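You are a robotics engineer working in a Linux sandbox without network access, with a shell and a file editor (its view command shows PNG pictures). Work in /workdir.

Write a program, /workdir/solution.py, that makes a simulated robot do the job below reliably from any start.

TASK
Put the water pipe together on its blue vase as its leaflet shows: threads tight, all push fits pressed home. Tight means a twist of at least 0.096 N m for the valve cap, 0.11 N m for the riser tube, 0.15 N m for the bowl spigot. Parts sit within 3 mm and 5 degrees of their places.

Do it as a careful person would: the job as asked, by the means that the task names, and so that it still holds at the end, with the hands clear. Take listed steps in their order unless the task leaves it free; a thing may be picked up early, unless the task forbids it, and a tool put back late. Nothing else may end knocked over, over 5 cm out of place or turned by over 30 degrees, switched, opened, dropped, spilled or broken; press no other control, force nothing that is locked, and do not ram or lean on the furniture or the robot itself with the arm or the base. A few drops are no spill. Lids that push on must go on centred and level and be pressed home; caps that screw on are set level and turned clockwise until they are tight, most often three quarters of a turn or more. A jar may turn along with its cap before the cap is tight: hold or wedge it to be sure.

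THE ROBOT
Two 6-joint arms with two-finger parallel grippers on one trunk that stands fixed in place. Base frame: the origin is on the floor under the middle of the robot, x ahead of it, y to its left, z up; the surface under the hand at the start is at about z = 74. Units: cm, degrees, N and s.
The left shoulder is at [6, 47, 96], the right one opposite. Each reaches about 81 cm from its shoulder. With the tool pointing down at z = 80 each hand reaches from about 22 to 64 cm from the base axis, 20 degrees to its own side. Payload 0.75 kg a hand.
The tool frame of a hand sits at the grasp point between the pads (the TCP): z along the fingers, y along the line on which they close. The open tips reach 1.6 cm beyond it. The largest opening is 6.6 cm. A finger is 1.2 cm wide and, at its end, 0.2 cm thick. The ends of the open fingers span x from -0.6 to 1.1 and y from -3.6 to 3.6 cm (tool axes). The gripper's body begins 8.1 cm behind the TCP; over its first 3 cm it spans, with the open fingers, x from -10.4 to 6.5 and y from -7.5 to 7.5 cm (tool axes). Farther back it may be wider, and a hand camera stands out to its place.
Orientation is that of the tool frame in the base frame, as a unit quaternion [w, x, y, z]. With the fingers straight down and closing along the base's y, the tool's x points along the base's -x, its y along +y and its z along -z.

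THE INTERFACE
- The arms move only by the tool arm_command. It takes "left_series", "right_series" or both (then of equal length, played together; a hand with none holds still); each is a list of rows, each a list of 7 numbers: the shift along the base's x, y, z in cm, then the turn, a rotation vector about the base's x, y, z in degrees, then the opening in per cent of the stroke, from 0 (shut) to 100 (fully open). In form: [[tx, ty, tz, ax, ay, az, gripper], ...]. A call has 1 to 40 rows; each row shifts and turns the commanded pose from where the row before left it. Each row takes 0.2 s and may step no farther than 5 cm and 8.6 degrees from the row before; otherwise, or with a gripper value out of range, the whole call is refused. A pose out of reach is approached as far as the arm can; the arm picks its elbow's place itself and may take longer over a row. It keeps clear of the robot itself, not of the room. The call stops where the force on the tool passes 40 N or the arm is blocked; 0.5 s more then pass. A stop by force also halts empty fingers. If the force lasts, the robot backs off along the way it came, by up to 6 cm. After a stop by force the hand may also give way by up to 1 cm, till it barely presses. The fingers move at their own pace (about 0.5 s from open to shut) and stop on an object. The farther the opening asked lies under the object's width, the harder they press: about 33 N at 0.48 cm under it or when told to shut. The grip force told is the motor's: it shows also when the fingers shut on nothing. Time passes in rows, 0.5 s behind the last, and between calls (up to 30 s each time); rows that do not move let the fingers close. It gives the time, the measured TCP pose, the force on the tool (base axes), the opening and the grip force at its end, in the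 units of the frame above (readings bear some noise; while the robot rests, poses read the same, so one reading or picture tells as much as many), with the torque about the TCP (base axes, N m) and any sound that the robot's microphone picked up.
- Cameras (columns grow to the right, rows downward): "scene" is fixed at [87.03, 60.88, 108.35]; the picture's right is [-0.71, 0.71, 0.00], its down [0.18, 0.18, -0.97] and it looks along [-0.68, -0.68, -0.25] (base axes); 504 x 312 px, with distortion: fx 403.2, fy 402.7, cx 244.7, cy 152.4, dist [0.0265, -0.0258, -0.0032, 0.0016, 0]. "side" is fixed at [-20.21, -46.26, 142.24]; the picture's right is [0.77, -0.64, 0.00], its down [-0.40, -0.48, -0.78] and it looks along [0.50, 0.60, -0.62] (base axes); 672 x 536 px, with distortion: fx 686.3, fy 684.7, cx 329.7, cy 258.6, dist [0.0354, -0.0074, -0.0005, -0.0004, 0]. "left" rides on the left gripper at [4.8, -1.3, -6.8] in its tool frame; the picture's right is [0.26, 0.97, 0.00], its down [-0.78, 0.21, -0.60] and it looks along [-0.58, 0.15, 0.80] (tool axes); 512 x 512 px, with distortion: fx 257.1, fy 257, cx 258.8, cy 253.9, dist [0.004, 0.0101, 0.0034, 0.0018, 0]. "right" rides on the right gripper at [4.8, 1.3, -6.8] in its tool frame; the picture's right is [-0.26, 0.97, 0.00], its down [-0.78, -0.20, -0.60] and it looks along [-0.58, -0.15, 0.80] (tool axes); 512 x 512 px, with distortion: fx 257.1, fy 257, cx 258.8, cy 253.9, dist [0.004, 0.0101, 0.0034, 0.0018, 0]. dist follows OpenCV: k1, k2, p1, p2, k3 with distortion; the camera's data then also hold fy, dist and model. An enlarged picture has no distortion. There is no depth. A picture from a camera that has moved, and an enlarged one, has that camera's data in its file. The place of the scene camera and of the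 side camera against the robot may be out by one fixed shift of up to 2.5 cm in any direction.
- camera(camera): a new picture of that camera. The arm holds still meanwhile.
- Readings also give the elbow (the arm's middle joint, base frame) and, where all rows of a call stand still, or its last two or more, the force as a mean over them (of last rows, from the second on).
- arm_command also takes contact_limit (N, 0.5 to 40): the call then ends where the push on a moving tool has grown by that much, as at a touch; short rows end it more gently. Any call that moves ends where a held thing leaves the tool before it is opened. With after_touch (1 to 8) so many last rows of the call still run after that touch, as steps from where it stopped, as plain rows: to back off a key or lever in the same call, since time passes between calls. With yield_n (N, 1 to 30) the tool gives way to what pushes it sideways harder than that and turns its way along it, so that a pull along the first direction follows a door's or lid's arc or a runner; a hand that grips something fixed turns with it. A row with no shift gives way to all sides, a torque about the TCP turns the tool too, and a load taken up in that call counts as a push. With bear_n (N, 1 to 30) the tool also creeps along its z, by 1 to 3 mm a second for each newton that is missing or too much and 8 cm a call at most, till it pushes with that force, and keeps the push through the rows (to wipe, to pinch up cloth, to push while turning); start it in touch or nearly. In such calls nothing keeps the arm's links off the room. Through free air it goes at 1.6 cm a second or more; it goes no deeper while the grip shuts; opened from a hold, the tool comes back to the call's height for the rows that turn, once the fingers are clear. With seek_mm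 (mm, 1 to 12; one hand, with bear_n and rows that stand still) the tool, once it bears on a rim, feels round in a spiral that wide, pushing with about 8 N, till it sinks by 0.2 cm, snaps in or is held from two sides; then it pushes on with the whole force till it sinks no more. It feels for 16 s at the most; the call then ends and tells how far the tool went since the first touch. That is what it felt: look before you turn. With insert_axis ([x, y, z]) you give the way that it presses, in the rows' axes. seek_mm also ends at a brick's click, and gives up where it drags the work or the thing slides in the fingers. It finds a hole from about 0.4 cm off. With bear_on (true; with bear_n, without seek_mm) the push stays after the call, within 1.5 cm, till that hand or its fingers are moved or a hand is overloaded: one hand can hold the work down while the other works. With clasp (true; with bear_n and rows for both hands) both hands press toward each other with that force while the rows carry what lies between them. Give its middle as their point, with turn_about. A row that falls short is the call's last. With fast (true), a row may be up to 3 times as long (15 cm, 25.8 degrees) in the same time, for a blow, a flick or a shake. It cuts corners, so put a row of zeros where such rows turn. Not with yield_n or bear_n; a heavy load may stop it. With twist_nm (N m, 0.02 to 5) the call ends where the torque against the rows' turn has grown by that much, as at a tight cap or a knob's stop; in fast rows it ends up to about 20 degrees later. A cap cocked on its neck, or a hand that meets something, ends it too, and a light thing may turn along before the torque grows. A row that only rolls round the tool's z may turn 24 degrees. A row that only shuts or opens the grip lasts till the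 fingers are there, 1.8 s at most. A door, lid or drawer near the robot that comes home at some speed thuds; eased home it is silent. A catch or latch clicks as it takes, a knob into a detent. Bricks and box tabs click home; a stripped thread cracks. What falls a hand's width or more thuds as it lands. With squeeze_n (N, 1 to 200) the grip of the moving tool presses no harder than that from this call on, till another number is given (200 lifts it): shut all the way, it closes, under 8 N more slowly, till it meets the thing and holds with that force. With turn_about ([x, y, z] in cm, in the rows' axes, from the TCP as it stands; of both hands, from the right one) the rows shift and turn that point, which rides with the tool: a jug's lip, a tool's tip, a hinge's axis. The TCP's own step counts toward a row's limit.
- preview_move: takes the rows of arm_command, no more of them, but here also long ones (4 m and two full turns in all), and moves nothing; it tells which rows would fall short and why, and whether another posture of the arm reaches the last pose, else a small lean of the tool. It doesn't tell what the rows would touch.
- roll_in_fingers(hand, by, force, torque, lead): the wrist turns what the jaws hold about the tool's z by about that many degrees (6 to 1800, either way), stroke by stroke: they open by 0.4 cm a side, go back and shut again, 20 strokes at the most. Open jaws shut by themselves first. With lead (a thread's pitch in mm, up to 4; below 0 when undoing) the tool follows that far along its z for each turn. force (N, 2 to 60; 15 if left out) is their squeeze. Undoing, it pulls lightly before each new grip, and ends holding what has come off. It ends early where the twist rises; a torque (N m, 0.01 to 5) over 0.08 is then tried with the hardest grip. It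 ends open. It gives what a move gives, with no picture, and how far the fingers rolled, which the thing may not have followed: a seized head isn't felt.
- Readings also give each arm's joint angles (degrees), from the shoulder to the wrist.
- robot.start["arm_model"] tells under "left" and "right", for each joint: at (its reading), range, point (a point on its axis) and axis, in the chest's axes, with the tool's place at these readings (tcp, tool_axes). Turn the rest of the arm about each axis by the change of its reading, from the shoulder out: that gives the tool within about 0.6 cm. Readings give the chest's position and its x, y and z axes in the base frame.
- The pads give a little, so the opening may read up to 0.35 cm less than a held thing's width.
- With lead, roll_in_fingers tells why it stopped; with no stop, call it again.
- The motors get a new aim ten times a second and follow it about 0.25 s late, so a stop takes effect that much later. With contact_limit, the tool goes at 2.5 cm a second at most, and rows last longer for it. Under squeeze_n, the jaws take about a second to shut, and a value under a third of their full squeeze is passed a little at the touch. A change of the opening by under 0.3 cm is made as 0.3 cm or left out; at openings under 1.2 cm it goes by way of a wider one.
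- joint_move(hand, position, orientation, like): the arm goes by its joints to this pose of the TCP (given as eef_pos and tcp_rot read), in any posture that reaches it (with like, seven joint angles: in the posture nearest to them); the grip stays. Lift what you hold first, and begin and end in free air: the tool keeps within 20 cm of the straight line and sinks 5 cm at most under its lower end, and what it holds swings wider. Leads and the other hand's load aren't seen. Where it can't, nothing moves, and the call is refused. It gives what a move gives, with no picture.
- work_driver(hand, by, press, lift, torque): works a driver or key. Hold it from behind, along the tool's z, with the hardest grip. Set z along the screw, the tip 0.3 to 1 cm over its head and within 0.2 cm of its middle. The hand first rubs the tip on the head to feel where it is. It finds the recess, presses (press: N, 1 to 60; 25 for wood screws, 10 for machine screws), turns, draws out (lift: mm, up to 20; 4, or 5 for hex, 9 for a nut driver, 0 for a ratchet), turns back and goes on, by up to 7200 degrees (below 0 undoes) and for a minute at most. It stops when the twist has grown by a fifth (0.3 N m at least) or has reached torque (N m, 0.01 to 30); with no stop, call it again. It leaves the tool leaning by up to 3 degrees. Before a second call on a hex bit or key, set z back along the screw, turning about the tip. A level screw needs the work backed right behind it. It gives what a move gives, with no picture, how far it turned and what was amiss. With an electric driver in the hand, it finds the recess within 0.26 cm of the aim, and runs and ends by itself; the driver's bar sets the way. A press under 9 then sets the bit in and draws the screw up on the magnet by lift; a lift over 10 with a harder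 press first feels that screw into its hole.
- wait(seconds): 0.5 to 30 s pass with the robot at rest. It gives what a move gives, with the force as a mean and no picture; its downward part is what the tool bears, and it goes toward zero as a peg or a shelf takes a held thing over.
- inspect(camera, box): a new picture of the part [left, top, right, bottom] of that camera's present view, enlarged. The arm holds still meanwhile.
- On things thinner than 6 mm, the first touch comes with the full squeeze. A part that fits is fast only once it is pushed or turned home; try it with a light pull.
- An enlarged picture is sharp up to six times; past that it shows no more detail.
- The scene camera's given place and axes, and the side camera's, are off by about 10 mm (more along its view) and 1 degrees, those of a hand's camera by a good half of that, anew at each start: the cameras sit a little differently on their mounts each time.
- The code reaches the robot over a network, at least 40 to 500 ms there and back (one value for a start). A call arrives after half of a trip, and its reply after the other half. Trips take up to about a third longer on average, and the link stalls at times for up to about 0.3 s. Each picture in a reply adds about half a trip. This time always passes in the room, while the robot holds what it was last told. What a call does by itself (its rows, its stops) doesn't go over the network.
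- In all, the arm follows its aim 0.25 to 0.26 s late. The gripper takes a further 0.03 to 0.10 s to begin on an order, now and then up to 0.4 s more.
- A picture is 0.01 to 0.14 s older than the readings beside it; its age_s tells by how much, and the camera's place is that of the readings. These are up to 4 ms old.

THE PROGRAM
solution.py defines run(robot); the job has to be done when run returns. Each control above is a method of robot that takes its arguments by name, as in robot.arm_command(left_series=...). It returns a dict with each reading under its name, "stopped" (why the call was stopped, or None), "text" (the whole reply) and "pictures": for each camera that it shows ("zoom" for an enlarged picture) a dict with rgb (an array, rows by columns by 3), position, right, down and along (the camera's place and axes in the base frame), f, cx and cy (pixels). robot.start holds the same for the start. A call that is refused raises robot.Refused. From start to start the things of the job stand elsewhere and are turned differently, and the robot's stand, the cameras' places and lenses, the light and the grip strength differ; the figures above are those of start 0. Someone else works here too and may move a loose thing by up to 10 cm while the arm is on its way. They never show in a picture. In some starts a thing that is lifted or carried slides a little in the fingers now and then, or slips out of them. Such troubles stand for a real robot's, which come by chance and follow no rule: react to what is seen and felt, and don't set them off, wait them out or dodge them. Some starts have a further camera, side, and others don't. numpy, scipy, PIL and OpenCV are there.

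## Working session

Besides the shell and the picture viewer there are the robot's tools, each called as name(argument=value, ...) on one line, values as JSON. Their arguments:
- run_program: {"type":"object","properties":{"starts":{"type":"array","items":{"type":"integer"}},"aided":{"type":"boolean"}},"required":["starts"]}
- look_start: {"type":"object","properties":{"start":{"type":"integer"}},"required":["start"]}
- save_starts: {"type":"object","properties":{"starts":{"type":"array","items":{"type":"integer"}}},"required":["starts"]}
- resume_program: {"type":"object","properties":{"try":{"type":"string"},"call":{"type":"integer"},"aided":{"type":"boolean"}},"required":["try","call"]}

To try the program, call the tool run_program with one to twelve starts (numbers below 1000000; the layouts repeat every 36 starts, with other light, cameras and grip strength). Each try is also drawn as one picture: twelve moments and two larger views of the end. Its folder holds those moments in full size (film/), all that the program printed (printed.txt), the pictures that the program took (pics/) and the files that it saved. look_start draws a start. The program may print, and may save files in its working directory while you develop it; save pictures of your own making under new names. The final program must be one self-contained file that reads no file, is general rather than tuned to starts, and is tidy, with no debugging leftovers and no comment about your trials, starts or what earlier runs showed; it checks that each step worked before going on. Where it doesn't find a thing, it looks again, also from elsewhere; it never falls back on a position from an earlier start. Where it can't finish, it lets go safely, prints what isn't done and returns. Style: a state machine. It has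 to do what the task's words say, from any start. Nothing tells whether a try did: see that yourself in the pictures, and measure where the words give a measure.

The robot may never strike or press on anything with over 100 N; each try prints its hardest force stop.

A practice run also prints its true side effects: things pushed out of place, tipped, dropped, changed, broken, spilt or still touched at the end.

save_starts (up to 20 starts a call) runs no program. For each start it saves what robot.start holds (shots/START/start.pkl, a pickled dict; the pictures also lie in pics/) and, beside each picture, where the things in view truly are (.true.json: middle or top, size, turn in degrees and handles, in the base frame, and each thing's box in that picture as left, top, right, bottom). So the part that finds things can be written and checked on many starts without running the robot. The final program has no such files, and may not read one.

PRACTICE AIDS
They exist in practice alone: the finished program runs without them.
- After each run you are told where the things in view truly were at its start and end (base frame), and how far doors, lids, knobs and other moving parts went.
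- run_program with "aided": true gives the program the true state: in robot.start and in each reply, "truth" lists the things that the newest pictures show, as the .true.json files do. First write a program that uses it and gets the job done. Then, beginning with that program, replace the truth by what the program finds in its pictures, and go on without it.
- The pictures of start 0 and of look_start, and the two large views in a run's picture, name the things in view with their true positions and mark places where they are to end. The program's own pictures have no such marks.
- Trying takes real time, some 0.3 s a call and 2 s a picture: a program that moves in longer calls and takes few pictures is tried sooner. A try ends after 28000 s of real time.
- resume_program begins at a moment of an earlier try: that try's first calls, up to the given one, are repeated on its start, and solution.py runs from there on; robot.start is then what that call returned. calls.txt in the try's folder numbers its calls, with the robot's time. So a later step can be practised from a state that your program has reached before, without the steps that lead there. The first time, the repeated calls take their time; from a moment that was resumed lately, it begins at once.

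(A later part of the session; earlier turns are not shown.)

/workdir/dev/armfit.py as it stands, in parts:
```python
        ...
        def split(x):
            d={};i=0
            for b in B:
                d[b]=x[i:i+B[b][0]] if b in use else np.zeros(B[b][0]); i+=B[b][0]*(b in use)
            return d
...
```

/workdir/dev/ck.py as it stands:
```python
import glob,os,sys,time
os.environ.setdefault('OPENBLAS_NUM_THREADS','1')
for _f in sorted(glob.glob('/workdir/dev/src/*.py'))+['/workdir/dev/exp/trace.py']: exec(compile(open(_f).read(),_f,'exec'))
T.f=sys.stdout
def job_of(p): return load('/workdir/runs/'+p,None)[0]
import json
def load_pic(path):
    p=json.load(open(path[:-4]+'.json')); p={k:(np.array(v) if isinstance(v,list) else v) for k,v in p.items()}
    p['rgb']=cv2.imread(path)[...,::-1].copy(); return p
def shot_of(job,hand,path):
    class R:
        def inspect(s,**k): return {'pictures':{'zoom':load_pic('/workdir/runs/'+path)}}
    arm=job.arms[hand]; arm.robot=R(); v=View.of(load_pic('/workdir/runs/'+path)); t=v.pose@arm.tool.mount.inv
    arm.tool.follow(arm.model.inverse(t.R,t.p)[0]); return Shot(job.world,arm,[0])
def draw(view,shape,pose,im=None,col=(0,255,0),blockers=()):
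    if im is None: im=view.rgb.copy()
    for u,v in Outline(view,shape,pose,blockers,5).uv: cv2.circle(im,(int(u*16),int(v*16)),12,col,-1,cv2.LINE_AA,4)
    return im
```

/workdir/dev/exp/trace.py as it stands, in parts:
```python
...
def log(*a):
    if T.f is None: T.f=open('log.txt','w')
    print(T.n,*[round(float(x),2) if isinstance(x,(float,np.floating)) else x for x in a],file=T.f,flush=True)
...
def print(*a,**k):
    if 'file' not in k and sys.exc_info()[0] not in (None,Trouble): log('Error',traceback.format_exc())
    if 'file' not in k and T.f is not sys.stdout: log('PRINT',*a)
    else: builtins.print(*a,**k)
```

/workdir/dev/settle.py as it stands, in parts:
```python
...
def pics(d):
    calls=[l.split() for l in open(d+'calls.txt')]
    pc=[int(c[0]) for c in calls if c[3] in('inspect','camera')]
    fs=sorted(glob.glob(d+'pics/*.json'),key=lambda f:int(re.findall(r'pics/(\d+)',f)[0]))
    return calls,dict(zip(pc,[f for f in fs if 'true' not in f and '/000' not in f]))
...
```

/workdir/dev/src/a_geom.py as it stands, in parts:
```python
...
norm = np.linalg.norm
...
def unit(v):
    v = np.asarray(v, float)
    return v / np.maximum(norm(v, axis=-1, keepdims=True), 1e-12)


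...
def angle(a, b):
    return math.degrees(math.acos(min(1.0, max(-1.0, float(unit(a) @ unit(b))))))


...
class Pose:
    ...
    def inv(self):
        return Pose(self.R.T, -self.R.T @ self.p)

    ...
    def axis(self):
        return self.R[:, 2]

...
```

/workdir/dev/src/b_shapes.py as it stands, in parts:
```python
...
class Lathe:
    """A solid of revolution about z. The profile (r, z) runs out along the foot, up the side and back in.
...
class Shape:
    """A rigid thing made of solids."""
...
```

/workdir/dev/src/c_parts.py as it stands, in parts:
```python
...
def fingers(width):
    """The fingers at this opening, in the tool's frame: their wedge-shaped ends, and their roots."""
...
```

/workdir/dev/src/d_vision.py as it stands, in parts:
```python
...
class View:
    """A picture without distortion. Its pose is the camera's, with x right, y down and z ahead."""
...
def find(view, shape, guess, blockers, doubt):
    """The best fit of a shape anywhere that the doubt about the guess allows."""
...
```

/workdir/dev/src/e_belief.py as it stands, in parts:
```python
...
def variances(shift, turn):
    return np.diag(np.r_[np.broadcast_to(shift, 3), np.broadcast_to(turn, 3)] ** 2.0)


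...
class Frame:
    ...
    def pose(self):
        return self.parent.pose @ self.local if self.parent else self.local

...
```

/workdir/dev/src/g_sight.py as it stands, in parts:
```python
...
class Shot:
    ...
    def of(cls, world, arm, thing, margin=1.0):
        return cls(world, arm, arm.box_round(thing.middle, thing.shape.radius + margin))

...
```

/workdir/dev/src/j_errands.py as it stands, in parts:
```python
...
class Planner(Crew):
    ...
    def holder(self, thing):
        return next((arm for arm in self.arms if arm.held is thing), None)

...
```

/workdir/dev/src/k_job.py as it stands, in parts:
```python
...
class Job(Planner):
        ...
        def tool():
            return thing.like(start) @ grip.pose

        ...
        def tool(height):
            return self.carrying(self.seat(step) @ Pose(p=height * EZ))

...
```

```bash
cd /workdir/dev; cat > q_tmp.py <<'EOF'
from ck import *
from settle import pics
import multiprocessing
base=[(0, 0), (0.39, 0), (0.49, 0.23, S), (0.49, 1.3), (0.8, 1.3), (0.94, 1.44), (0.94, 2.36),(0.8, 2.5), (0.66, 2.5), (0.66, 3.81, S), (0.48, 4.1), (0, 4.1)]
m=[(0.685, z) for z in (2.89, 3.09, 3.39, 3.59)]
V={'old':Shape(Lathe(base,marks=m)),'bore':Shape(Lathe(base,marks=m+[(0.36,4.11)])),
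   'bore2':Shape(Lathe(base[:-2]+[(0.48,4.1,S),(0,4.1)],marks=m+[(0.36,4.11)])),
   'bore3':Shape(Lathe(base[:-2]+[(0.48,4.1),(0,4.1)],marks=[(0.36,4.11)]))}
def one(f):
    try: job=job_of(f)
    except Exception: return
    e=job.errand
    if not e or e.thing.name!='hose spigot' or e.thing.parent is None: return
    run=f.split('/')[0]; n=int(f.split('_')[-2])
    L=[l for l in open(f'/workdir/runs/{run}/log.txt') if ' STATE ' in l]
    k=[i for i,l in enumerate(L) if l.startswith(f'{n} STATE carry')]
    if not k or 'STATE take' not in L[k[0]-1]: return
    calls,P=pics(f'/workdir/runs/{run}/')
    arm=job.holder(e.thing)
    if n not in P or arm.hand not in ' '.join(calls[n-1]): return
    view=View.of(load_pic(P[n][:-4]+'png')); view.cast=arm.cast
    cam=arm.tool.camera.pose.inv@arm.tool.pose
    planned=cam@e.grip.pose.inv; believed=cam@e.thing.local
    blockers=[(s,cam) for s in fingers(round(arm.width,2))]
    out=[]; ims=[]
    for key,shape in V.items():
        fit=find(view,shape,planned,blockers,variances(0.3,8.0))
        out.append(f"{key} {fit.score:.2f} a{angle(fit.pose.axis,planned.axis):4.1f} d{norm(fit.pose@shape.middle-planned@shape.middle):.2f}")
        if key in('old','bore'):
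            im=draw(view,shape,fit.pose,blockers=blockers); ims.append(cv2.resize(im,(200,200)))
    return f"{f[:21]} cos {abs(planned.axis@unit(planned@shape.middle)):.2f} bel a{angle(believed.axis,planned.axis):4.1f} | "+' | '.join(out), np.vstack(ims)
fs=[f[len('/workdir/runs/'):] for f in sorted(glob.glob('/workdir/runs/04[457]_start*/ck_*_carry.pkl'))]
ims=[]
with multiprocessing.Pool(2) as Pl:
    for r in Pl.imap(one,fs,8):
        if r: print(len(ims),r[0]); ims.append(r[1])
ims+= [0*ims[0]]*(-len(ims)%9)
cv2.imwrite('/tmp/t.png',np.vstack([np.hstack(ims[i:i+9]) for i in range(0,len(ims),9)])[...,::-1])
EOF
time python3 q_tmp.py
```

```text
Traceback (most recent call last):
  File "/workdir/dev/q_tmp.py", line 37, in <module>
    ims+= [0*ims[0]]*(-len(ims)%9)
             ~~~^^^
IndexError: list index out of range

real	0m2.116s
user	0m1.065s
sys	0m0.284s
```

```bash
cd /workdir/dev; d=/workdir/runs/045_start158; ls $d | head -5; ls $d/pics | wc -l; head -5 $d/calls.txt; grep -n "hose spigot" $d/log.txt | grep "STATE\|check" | head -12 | cut -c1-170; sed -n 780,790p $d/calls.txt | cut -c1-150; ls /workdir/runs/047_start208/pics | wc -l;  ls /workdir/runs/044_start152/pics | wc -l
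```

```text
calls.txt
ck_0000_survey.pkl
ck_0220_arrange.pkl
ck_0220_choose.pkl
ck_0287_choose.pkl
1184
1 1.1 s arm_command
2 1.4 s inspect
3 2.9 s arm_command
4 3.2 s inspect
5 4.6 s arm_command
22:43   check r hose spigot False 0.28 1.0 -1 [30.78 -5.06 75.08] t90.4 TRUE [30.3, -4.7, 74.9] t90 y-175
53:137   check l hose spigot False 0.26 1.0 -1 [30.86 -4.98 74.91] t90.4 TRUE [30.3, -4.7, 74.9] t90 y-175
61:154   check r hose spigot False 0.3 1.0 -1 [30.85 -4.95 74.93] t90.3 TRUE [30.3, -4.7, 74.9] t90 y-175
62:155   check r hose spigot False 0.31 1.0 -1 [30.8  -4.96 74.94] t90.4 TRUE [30.3, -4.7, 74.9] t90 y-175
88:224   check r hose spigot False 0.35 1.0 -1 [30.77 -5.   74.9 ] t90.3 TRUE [30.3, -4.7, 74.9] t90 y-175
89:225   check r hose spigot False 0.34 1.0 -1 [30.77 -5.09 74.95] t90.0 TRUE [30.3, -4.7, 74.9] t90 y-175
94:232   check l hose spigot False 0.29 1.0 -1 [30.82 -5.   74.95] t90.1 TRUE [30.3, -4.7, 74.9] t90 y-175
98:249   check r hose spigot False 0.31 1.0 -1 [30.79 -5.04 74.97] t90.2 TRUE [30.3, -4.7, 74.9] t90 y-175
99:250   check r hose spigot False 0.31 1.0 -1 [30.76 -5.05 74.98] t90.2 TRUE [30.3, -4.7, 74.9] t90 y-175
116:304   check l hose spigot False 0.28 1.0 -1 [30.75 -5.04 74.91] t90.2 TRUE [30.3, -4.7, 74.9] t90 y-175
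118:312   check r hose spigot False 0.3 0.93 -1 [30.77 -5.04 74.96] t90.3 TRUE [30.3, -4.7, 74.9] t90 y-175
119:314   check r hose spigot False 0.28 0.93 -1 [30.72 -4.97 75.01] t90.2 TRUE [30.3, -4.7, 74.9] t90 y-175
780 1622.6 s inspect
781 1624.9 s arm_command
782 1626.5 s arm_command
783 1628.1 s arm_command
784 1629.3 s arm_command
785 1631.5 s arm_command
786 1631.8 s inspect
787 1640.4 s arm_command
788 1640.7 s inspect
789 1649.7 s arm_command
790 1650.0 s inspect
388
1144
```

```bash
cd /workdir/dev; sed -i "s/if n not in P or arm.hand not in ' '.join(calls\[n-1\]): return/if n not in P: return/; s/    cam=arm.tool.camera.pose.inv@arm.tool.pose/    if norm(view.pose.p-arm.tool.camera.pose.p)>5: return\n    cam=arm.tool.camera.pose.inv@arm.tool.pose/" q_tmp.py; time python3 q_tmp.py
```

```text
0 044_start144/ck_0651_ cos 0.85 bel a 2.1 | old 0.70 a 2.1 d0.21 | bore 0.70 a 2.1 d0.21 | bore2 0.70 a 2.1 d0.21 | bore3 0.70 a 2.1 d0.21
1 044_start144/ck_0665_ cos 0.91 bel a 1.3 | old 0.57 a 1.3 d0.14 | bore 0.60 a 1.3 d0.15 | bore2 0.62 a 1.4 d0.18 | bore3 0.66 a 1.3 d0.10
2 044_start145/ck_0808_ cos 0.27 bel a 0.6 | old 0.69 a 0.6 d0.04 | bore 0.69 a 0.6 d0.04 | bore2 0.69 a 0.6 d0.04 | bore3 0.72 a 0.6 d0.04
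3 044_start146/ck_0554_ cos 0.40 bel a 0.2 | old 0.52 a 0.2 d0.07 | bore 0.52 a 0.2 d0.07 | bore2 0.53 a 0.1 d0.07 | bore3 0.57 a 0.5 d0.07
4 044_start146/ck_0568_ cos 0.91 bel a 0.6 | old 0.64 a 0.7 d0.10 | bore 0.66 a 0.5 d0.12 | bore2 0.68 a 0.6 d0.13 | bore3 0.71 a 1.0 d0.11
5 044_start147/ck_0527_ cos 0.26 bel a 0.9 | old 0.64 a 0.9 d0.16 | bore 0.64 a 0.9 d0.16 | bore2 0.64 a 0.9 d0.16 | bore3 0.67 a 0.9 d0.16
6 044_start148/ck_0563_ cos 0.10 bel a 0.3 | old 0.60 a 0.3 d0.06 | bore 0.60 a 0.3 d0.06 | bore2 0.60 a 0.3 d0.06 | bore3 0.63 a 0.4 d0.07
7 044_start148/ck_0576_ cos 0.88 bel a18.8 | old 0.52 a 1.0 d0.09 | bore 0.53 a 1.0 d0.12 | bore2 0.55 a 1.1 d0.14 | bore3 0.56 a 0.8 d0.09
8 044_start149/ck_0583_ cos 0.03 bel a 0.9 | old 0.63 a 1.0 d0.03 | bore 0.63 a 1.0 d0.03 | bore2 0.63 a 1.0 d0.03 | bore3 0.69 a 1.0 d0.03
9 044_start151/ck_0499_ cos 0.02 bel a 0.3 | old 0.64 a 0.3 d0.06 | bore 0.64 a 0.3 d0.06 | bore2 0.64 a 0.3 d0.06 | bore3 0.69 a 0.5 d0.05
10 044_start152/ck_0454_ cos 0.88 bel a24.5 | old 0.44 a18.7 d0.46 | bore 0.41 a 7.6 d0.44 | bore2 0.43 a11.6 d0.40 | bore3 0.39 a12.8 d0.31
11 044_start152/ck_0518_ cos 0.36 bel a 0.1 | old 0.56 a 0.1 d0.02 | bore 0.56 a 0.1 d0.02 | bore2 0.55 a 0.1 d0.02 | bore3 0.60 a 0.3 d0.02
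12 044_start152/ck_0531_ cos 0.10 bel a 0.3 | old 0.66 a 0.3 d0.11 | bore 0.66 a 0.3 d0.11 | bore2 0.66 a 0.3 d0.11 | bore3 0.73 a 0.3 d0.11
13 044_start154/ck_0496_ cos 0.04 bel a 0.4 | old 0.72 a 0.4 d0.04 | bore 0.72 a 0.4 d0.04 | bore2 0.72 a 0.4 d0.04 | bore3 0.75 a 0.4 d0.04
14 044_start156/ck_0528_ cos 0.79 bel a 0.7 | old 0.59 a 0.7 d0.05 | bore 0.60 a 0.7 d0.07 | bore2 0.64 a 0.6 d0.07 | bore3 0.68 a 1.0 d0.04
15 044_start157/ck_0473_ cos 0.08 bel a 0.4 | old 0.66 a 0.4 d0.08 | bore 0.66 a 0.4 d0.08 | bore2 0.66 a 0.4 d0.08 | bore3 0.71 a 0.4 d0.08
16 045_start158/ck_0786_ cos 0.77 bel a15.4 | old 0.60 a 1.2 d0.21 | bore 0.60 a 1.2 d0.21 | bore2 0.63 a 1.2 d0.22 | bore3 0.67 a 0.9 d0.20
17 045_start159/ck_0535_ cos 0.31 bel a 0.4 | old 0.60 a 0.5 d0.03 | bore 0.60 a 0.5 d0.03 | bore2 0.60 a 0.5 d0.03 | bore3 0.63 a 0.4 d0.03
18 045_start161/ck_0641_ cos 0.87 bel a 0.9 | old 0.57 a 0.9 d0.17 | bore 0.58 a 0.8 d0.19 | bore2 0.62 a 0.9 d0.20 | bore3 0.63 a 0.6 d0.10
19 045_start162/ck_0643_ cos 0.39 bel a 0.3 | old 0.53 a 0.4 d0.09 | bore 0.54 a 0.4 d0.09 | bore2 0.54 a 0.3 d0.09 | bore3 0.58 a 0.4 d0.09
20 045_start162/ck_0657_ cos 0.48 bel a 1.3 | old 0.55 a 1.4 d0.20 | bore 0.55 a 1.4 d0.20 | bore2 0.56 a 1.4 d0.20 | bore3 0.59 a 1.2 d0.20
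21 045_start164/ck_0583_ cos 0.29 bel a 0.3 | old 0.64 a 0.3 d0.11 | bore 0.64 a 0.3 d0.11 | bore2 0.64 a 0.3 d0.10 | bore3 0.69 a 0.3 d0.12
22 045_start165/ck_0560_ cos 0.64 bel a 0.3 | old 0.70 a 0.3 d0.08 | bore 0.70 a 0.3 d0.08 | bore2 0.70 a 0.3 d0.08 | bore3 0.70 a 0.3 d0.08
23 045_start165/ck_0573_ cos 0.41 bel a 0.6 | old 0.60 a 0.6 d0.07 | bore 0.60 a 0.5 d0.08 | bore2 0.61 a 0.6 d0.08 | bore3 0.65 a 1.1 d0.08
24 045_start166/ck_0739_ cos 0.27 bel a 0.1 | old 0.60 a 0.1 d0.09 | bore 0.60 a 0.1 d0.09 | bore2 0.60 a 0.1 d0.09 | bore3 0.62 a 0.1 d0.10
25 045_start166/ck_0752_ cos 0.51 bel a 1.0 | old 0.65 a 1.0 d0.15 | bore 0.66 a 1.0 d0.16 | bore2 0.66 a 1.0 d0.15 | bore3 0.71 a 1.1 d0.16
26 045_start168/ck_0479_ cos 0.05 bel a 0.8 | old 0.69 a 0.8 d0.07 | bore 0.69 a 0.8 d0.07 | bore2 0.69 a 0.8 d0.07 | bore3 0.74 a 0.8 d0.07
27 045_start173/ck_0667_ cos 0.05 bel a 0.3 | old 0.69 a 0.3 d0.17 | bore 0.69 a 0.3 d0.17 | bore2 0.69 a 0.3 d0.17 | bore3 0.71 a 0.3 d0.17
28 045_start176/ck_0469_ cos 0.08 bel a 0.2 | old 0.66 a 0.2 d0.11 | bore 0.66 a 0.2 d0.11 | bore2 0.66 a 0.2 d0.11 | bore3 0.70 a 0.2 d0.11
29 045_start179/ck_0552_ cos 0.20 bel a 0.6 | old 0.61 a 0.6 d0.13 | bore 0.62 a 0.6 d0.13 | bore2 0.62 a 0.6 d0.13 | bore3 0.67 a 0.6 d0.12
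30 045_start183/ck_0447_ cos 0.30 bel a 0.4 | old 0.67 a 0.4 d0.16 | bore 0.67 a 0.4 d0.16 | bore2 0.67 a 0.4 d0.16 | bore3 0.69 a 0.4 d0.16
31 047_start205/ck_0522_ cos 0.89 bel a18.0 | old 0.55 a 0.9 d0.18 | bore 0.56 a 0.9 d0.18 | bore2 0.60 a 0.8 d0.20 | bore3 0.59 a 1.3 d0.14
32 047_start208/ck_0213_ cos 0.87 bel a20.2 | old 0.53 a 0.8 d0.11 | bore 0.55 a 0.7 d0.12 | bore2 0.57 a 0.8 d0.15 | bore3 0.61 a 1.7 d0.07
real	0m7.016s
user	0m12.449s
sys	0m0.505s
```

```bash
cd /workdir/dev; sed -n 95,273p src/d_vision.py
```

```text
    def response(self):
        """For each edge direction, how clearly each pixel lies on or beside such an edge (0 to 1)."""
        (v, u, clear, direction), size, factor = self.source or (self.crisp, self.size, 1)
        maps = []
        for k in range(self.BINS):
            full = np.zeros(size[::-1], np.float32)
            full[v, u] = clear * np.maximum(np.cos(2 * direction - 2 * math.pi * k / self.BINS), 0) ** 4
            maps.append(np.tanh(3.5 * factor * cv2.GaussianBlur(pooled(full, factor), (0, 0), 1.0)))
        return np.stack(maps)


def pooled(image, factor):
    h, w = image.shape[0] // factor, image.shape[1] // factor
    return cv2.resize(image[:h * factor, :w * factor], (w, h), interpolation=cv2.INTER_AREA)


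def sample(image, uv):
    uv = uv.astype(np.float32)
    return cv2.remap(image, uv[..., 0], uv[..., 1], cv2.INTER_LINEAR, borderMode=cv2.BORDER_REPLICATE)


class Outline:
    """The edges of a shape as a view would show them. Poses are in the camera's frame."""

    def __init__(self, view, shape, pose, blockers=(), spacing=3.0):
        step = spacing * max((pose @ shape.middle)[2], 3.0) / view.f
        place, tangent, _, outline = shape.edges(pose.inv.p, max(step, shape.radius / 70))
        points, tangent = pose @ place, tangent @ pose.R.T
        seen = view.holds(view.project(points)) & (points[:, 2] > 0.5)
        seen[seen] = ~hidden(points[seen], blockers)
        self.share = seen.mean() if len(seen) else 0.0
        self.points, tangent, self.outer = points[seen], tangent[seen], outline[seen]
        self.uv = view.project(self.points)
        self.normal = unit(view.project(self.points + 0.01 * tangent) - self.uv)[:, ::-1] * [1, -1]
        self.weight = np.where(self.outer, 1.0, 0.7)
        self.length = len(self.uv) * max(step, shape.radius / 70)
        self.breadth = min(2.5, 0.25 * spacing / step)


def hidden(points, blockers):
    """Which points in the camera's frame lie behind one of these placed shapes."""
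    behind = np.zeros(len(points), bool)
    for shape, pose in blockers:
        if not behind.all():
            behind[~behind] = shape.hides(pose.inv @ points[~behind], pose.inv.p)
    return behind


def in_line(shape, pose, other, where):
    a, b = pose @ shape.middle, where @ other.middle
    if norm(b) <= other.radius or norm(a) <= shape.radius:
        return True
    cone = math.degrees(math.asin(shape.radius / norm(a)) + math.asin(other.radius / norm(b)))
    return angle(a, b) < cone and norm(b) - other.radius < norm(a) + shape.radius


def slide(view, outline, reach):
    """The score of an outline at every shift of up to reach pixels."""
    total = np.zeros((2 * reach + 1, 2 * reach + 1), np.float32)
    bins = np.round(np.arctan2(outline.normal[:, 1], outline.normal[:, 0]) / math.pi * View.BINS).astype(int) % View.BINS
    response, (w, h) = view.response, view.size
    corners = np.round(outline.uv).astype(int) - reach
    for (u, v), k, weight in zip(corners.tolist(), bins.tolist(), outline.weight.tolist()):
        u0, v0, u1, v1 = max(u, 0), max(v, 0), min(u + 2 * reach + 1, w), min(v + 2 * reach + 1, h)
        total[v0 - v:v1 - v, u0 - u:u1 - u] += weight * response[k, v0:v1, u0:u1]
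    return total / (outline.weight.sum() + 3.0) * min(1.0, 0.5 + outline.share)


def search(view, shape, pose, reach, blockers=(), keep=1):
    """The best places for a shape within reach cm across the line of sight, as (score, pose)."""
    middle = pose @ shape.middle
    small = view.shrunk(view.f / max(norm(middle), 2.5 * shape.radius) * min(shape.radius, 2.5) / 22)
    outline = Outline(small, shape, pose, blockers, 2.0)
    pixels = int(np.clip(reach * small.f / middle[2], 2, 150))
    score = slide(small, outline, pixels)
    v, u = np.nonzero(score >= cv2.dilate(score, np.ones((7, 7), np.uint8)))
    value = score[v, u] - 0.04 * ((u - pixels) ** 2 + (v - pixels) ** 2) / pixels ** 2
    found = []
    for i in np.argsort(-value)[:keep]:
        ray = small.ray(small.project(middle) + [u[i] - pixels, v[i] - pixels])
        found.append((float(value[i]), pose.turned(swing(middle, ray), np.zeros(3))))
    return found


def edges_near(view, outline, reach, most=5):
    """For each outline point, the offsets (pixels) of the clearest edges along its normal, and their clearness."""
    steps = np.arange(-reach - 4, reach + 5)
    across = outline.uv[:, None] + outline.normal[:, None] * steps[:, None]
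    along = outline.normal[:, None, ::-1] * [1, -1]
    lines = [sample(view.tone, across + k * along) for k in outline.breadth * np.array([-1, -0.5, 0, 0.5, 1])]
    mean = sum(lines) / 5
    rise = (mean[:, 2:] - mean[:, :-2]) / 2
    slope = np.sqrt((rise ** 2).mean(2))
    low, mid, high = slope[:, 2:-4], slope[:, 3:-3] + 1e-6, slope[:, 4:-2]
    own = np.clip(mid - (rise[:, 3:-3] * (rise[:, :-6] + rise[:, 6:])).mean(2) / (2 * mid), 1e-3, mid + 1e-3)
    askew = (((lines[4] - lines[0])[:, 4:-4] / (2 * outline.breadth)) ** 2).mean(2)
    clear = ((mid >= low) & (mid > high)) / (1 + (2.0 * view.grain / own) ** 4 + 0.35 / own + 8 * askew / mid ** 2)
    offset = steps[4:-4] + np.clip(0.5 * (high - low) / np.maximum(2 * mid - low - high, 1e-6), -0.5, 0.5)
    best = np.argsort(-clear * np.exp(-0.3 * (offset / reach) ** 2), 1)[:, :most]
    return np.take_along_axis(offset, best, 1), np.take_along_axis(clear, best, 1)


class Fit:
    """A shape drawn onto the edges of a view, starting from a guess whose covariance is doubt (cm, degrees)."""

    def __init__(self, view, shape, guess, blockers, doubt, begin=None):
        self.view, self.shape, self.pose, self.blockers = view, shape, begin or guess, blockers
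        self.score, self.share, self.root, self.rest = 0.0, 0.0, np.zeros((6, 6)), np.zeros(6)
        prior = np.linalg.inv(doubt)
        size = view.f / max((guess @ shape.middle)[2], 3.0) * min(shape.radius, 2.5)
        self.fine = max(1.0, size / 110)
        for width in (size / 18, size / 40, size / 80, 0):
            if not self.improve(max(width, self.fine), guess, prior):
                self.score = self.share = 0.0
                break

    def improve(self, width, guess, prior):
        outline = self.outline = Outline(self.view, self.shape, self.pose, self.blockers, max(3.0, 1.5 * width))
        if len(outline.uv) < 8:
            return False
        offset, clear = edges_near(self.view, outline, int(2.5 * width) + 1)
        X, n = outline.points, outline.normal
        pull = np.c_[n, -(n * X[:, :2]).sum(1) / X[:, 2]] * self.view.f / X[:, 2:]
        J = np.c_[pull, np.radians(cross(X - self.pose @ self.shape.middle, pull))]
        strayed = difference(self.pose, guess, self.shape.middle)
        change = np.zeros(6)
        for scale in np.linspace(width, max(0.6 * width, self.fine), 6):
            votes = clear * np.exp(-0.5 * (((J @ change)[:, None] - offset) / scale) ** 2) + 1e-9
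            aim = (votes ** 2 * offset).sum(1) / (votes ** 2).sum(1)
            weight = outline.weight * votes.max(1) * min(1.0, 40.0 / len(X)) / (0.7 * scale) ** 2
            H, g = J.T @ (J * weight[:, None]), J.T @ (weight * aim)
            change = np.linalg.solve(H + prior, g - prior @ strayed)
        self.pose = nudged(self.pose, change, self.shape.middle)
        self.agreement = votes.max(1)
        self.score = float((self.agreement * outline.weight).sum() / (outline.weight.sum() + 2.0))
        self.share = outline.share
        self.root = np.linalg.cholesky(H + 1e-6 * np.eye(6)).T
        self.rest = np.linalg.solve(self.root.T, g - H @ change)
        return True

    def weakest(self):
        """The least agreement among the halves of the outline, and among its lengthwise and crosswise edges."""
        uv = self.outline.uv - self.outline.uv.mean(0)
        axes = np.linalg.svd(uv, full_matrices=False)[2]
        halves = [*(axes @ uv.T > 0), abs(self.outline.normal @ axes[0]) > 0.7]
        return min(self.agreement[part].sum() / (part.sum() + 0.1) for half in halves for part in (half, ~half))

    def misfit(self, pose):
        """Six numbers, in standard deviations, that tell how badly another pose suits the same edges."""
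        if self.shape.round:
            pose = spun_like(pose, self.pose)
        return self.root @ difference(pose, self.pose, self.shape.middle) - self.rest


def find(view, shape, guess, blockers, doubt):
    """The best fit of a shape anywhere that the doubt about the guess allows."""
    blockers = [blocker for blocker in blockers if in_line(shape, guess, *blocker)]
    if shape.round:
        spin = np.outer(*[np.r_[0, 0, 0, guess.axis]] * 2)
        doubt = (np.eye(6) - spin) @ doubt @ (np.eye(6) - spin) + 9 * spin
    middle = guess @ shape.middle
    sight, swung = unit(middle), doubt[:3, 3:] @ np.linalg.inv(doubt[3:, 3:])
    loose = np.sqrt(np.diag(doubt[:3, :3] - 0.97 * swung @ doubt[3:, :3]).max())
    unlike = math.hypot(math.sqrt(sight @ doubt[:3, :3] @ sight) / norm(middle), math.radians(np.diag(doubt)[3:].max() ** 0.5))
    count = int((unlike * max(shape.radius, 2.5) / 0.09) ** 2)
    random, fits = np.random.default_rng(0), []
    for scale in (1.5, 0.4, 0.15, 0.05) if count > 40 else (1.5,):
        changes = random.multivariate_normal(np.zeros(6), scale * doubt, min(count, 24 if scale > 1 else 12))
        along = changes[:, 3:] @ swung.T
        changes[:, :3] = along + np.outer((changes[:, :3] - along) @ sight, sight)
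        around = guess if scale > 0.3 else fits[0].pose
        starts = sorted((found for change in [np.zeros(6), *changes] for found in search(
            view, shape, nudged(around, change, shape.middle), 3 * loose * min(scale, 1) ** 0.5, blockers, 2)), key=first)
        fits += [Fit(view, shape, guess, blockers, doubt, pose) for score, pose in starts[-3:] if score >= starts[-1][0] - 0.1]
        fits.sort(key=lambda fit: -fit.score)
        if fits[0].score > 0.62:
            break
    return fits[0]
```

View /tmp/t.png

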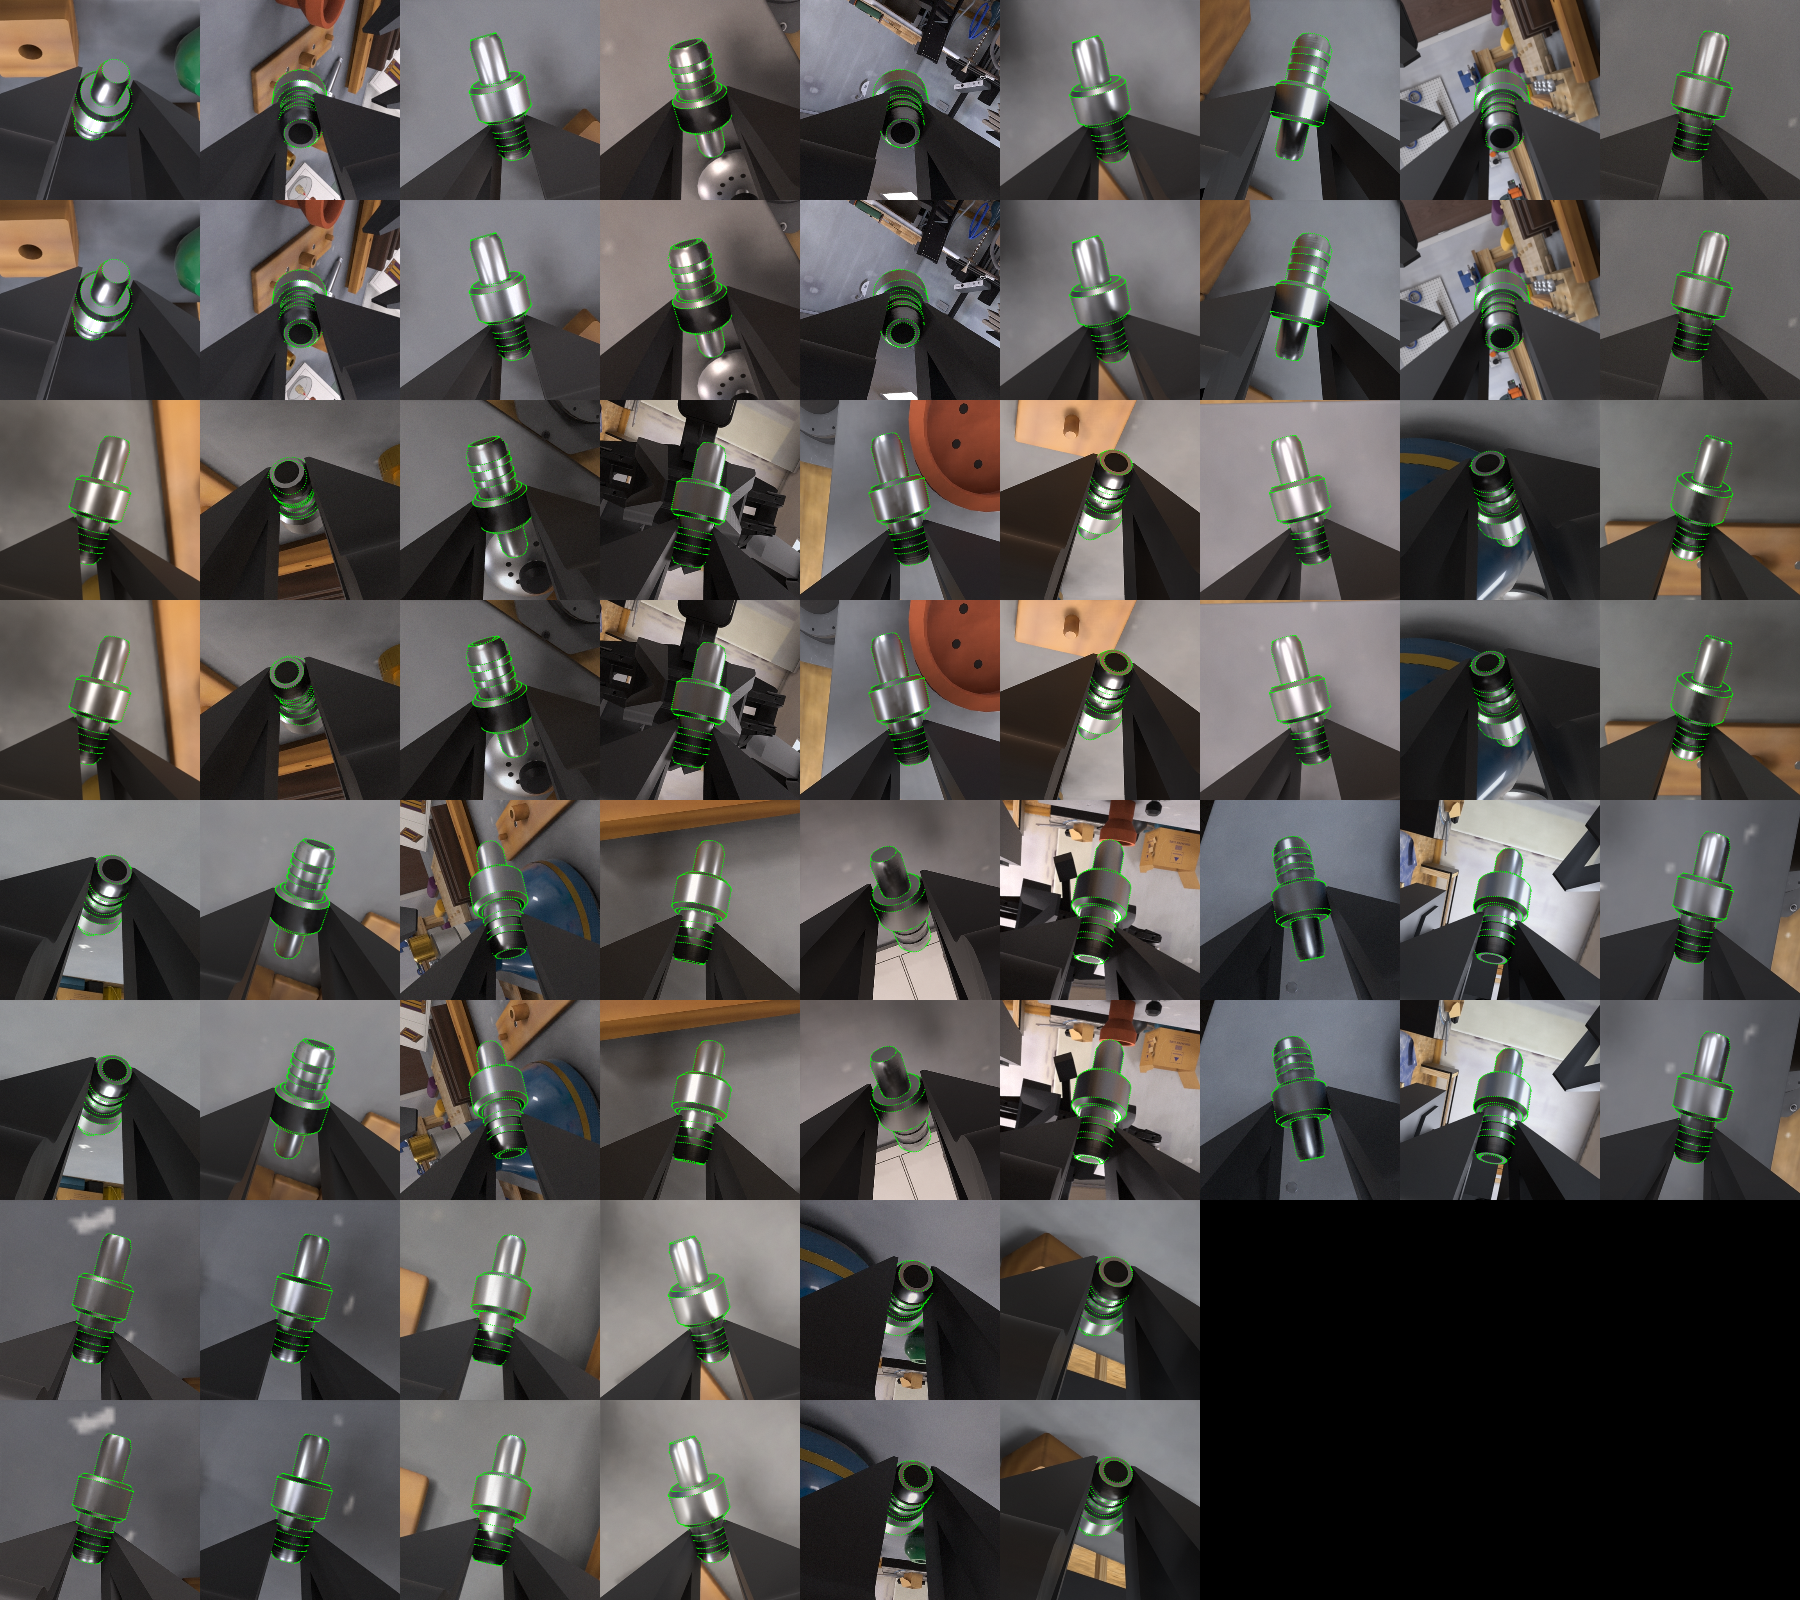

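```bash
cd /workdir/dev; cat /workdir/runs/046_start208/printed.txt | cut -c1-200; echo; cat /workdir/runs/046_start211/printed.txt | cut -c1-200; echo;  cat /workdir/runs/046_start204/printed.txt | cut -c1-200; sed -n 116,169p src/e_belief.py
```

```text
In 'take': the fingers closed to 0.0 cm at the hose spigot.
In 'take': the right arm has no room where it should go.
In 'set_down': a place is beyond the reach of the left arm.
The valve cap took a twist of 0.21 N m.
In 'take': the right arm was stopped: stopped in row 3 (right hand): the force on the tool passed its limit at 46 N (the readings are from after the stop); the commanded pose is now the measured one.
In 'take': the right hand met something on its way.
In 'tug': the right hand met something on its way.
In 'tug': the right hand met something on its way.
In 'tug': the right hand met something on its way.
In 'choose': no way was found to bring the hose spigot to its place.
Not done: hose spigot, riser, collar, bead, dish, bowl spigot, orange seal, head, lid

In 'fit': the hub did not go in.
In 'fit': the pipe was not seen where it should be.
In 'choose': the hub slipped out of the right hand.
In 'choose': the hub was not found.
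In 'choose': the hub was not found.
In 'take': the hub was not seen where it should be.
In 'choose': the hub was not found.
In 'choose': the hub was not found.
In 'choose': the hub was not found.
Not done: hub, ball, black seal, valve cap, hose spigot, riser, collar, bead, dish, bowl spigot, orange seal, head, lid

In 'fit': the hub slipped out of the left hand.
In 'take': the left hand met something on its way.
In 'fit': the left hand met something on its way.
The valve cap took a twist of 0.33 N m.
The riser took a twist of 0.27 N m.
The bowl spigot took a twist of 0.38 N m.
The water pipe is put together.
class Tool:
    """The frame of an arm's fingers as it truly lies, from the motors' angles and the errors learnt so far.

    The errors are the base's place and, for each joint, a zero offset, a sag per N m and a play that
    changes with posture.
    """

    OFFSET = np.array([1.2, 1.2, 1.2, 2.5, 2.5, 2.5])
    SAG = np.array([0.0, 0.12, 0.25, 0.6, 0.6, 0.0])
    PLAY = np.array([0.05, 0.05, 0.06, 0.12, 0.12, 0.15])

    def __init__(self, belief, model, motors, mount):
        self.belief, self.model, self.mount = belief, model, mount
        self.base = Frame(belief, None, Pose(), variances([1.0, 1.0, 0.4], [0.5, 0.5, 0.05]), model.shoulder)
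        self.errors = np.zeros((3, 6))
        self.index = belief.enrol(self, np.diag(np.r_[self.OFFSET, self.SAG, self.PLAY] ** 2))
        self.camera = Frame(belief, self, mount, variances(0.45, 0.4))
        self.motors = motors
        self.follow(motors)

    def follow(self, motors):
        keep = math.exp(-norm((motors - self.motors) * [1, 1, 1, 0.5, 0.5, 0.2]) / 25)
        self.motors, self.load = motors, self.model.weights(motors)
        self.shake(keep)

    def relax(self, share):
        self.belief.loosen(self.index, share * np.diag(np.r_[self.OFFSET, self.SAG, np.zeros(6)] ** 2))

    def shake(self, keep):
        self.errors[2] *= keep
        self.belief.loosen(slice(self.index.stop - 6, self.index.stop), np.diag(self.PLAY ** 2 * (1 - keep ** 2)), keep)
        self.correct(np.zeros(18))

    def correct(self, change):
        self.errors += change.reshape(3, 6)
        self.q = self.motors + self.errors[0] + self.errors[1] * self.load + self.errors[2]
        self.pose = self.base.local @ self.model.forward(self.q)

    def motors_for(self, q):
        return q - self.errors[0] - self.errors[1] * self.model.weights(q - self.errors[0]) - self.errors[2]

    def jacobian(self, q, point):
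        return twice(self.base.local.R) @ self.model.jacobian(q, self.base.local.inv @ point)

    def slopes(self, point):
        slopes, joints = self.base.slopes(point), self.jacobian(self.q, point)
        slopes[:, self.index] = np.hstack([joints, joints * self.load, joints])
        return slopes

    def solve(self, R, p, near=None):
        return self.model.inverse(self.base.local.R.T @ R, self.base.local.inv @ p, near)

    def at(self, q):
        return self.base.local @ self.model.forward(q)
```

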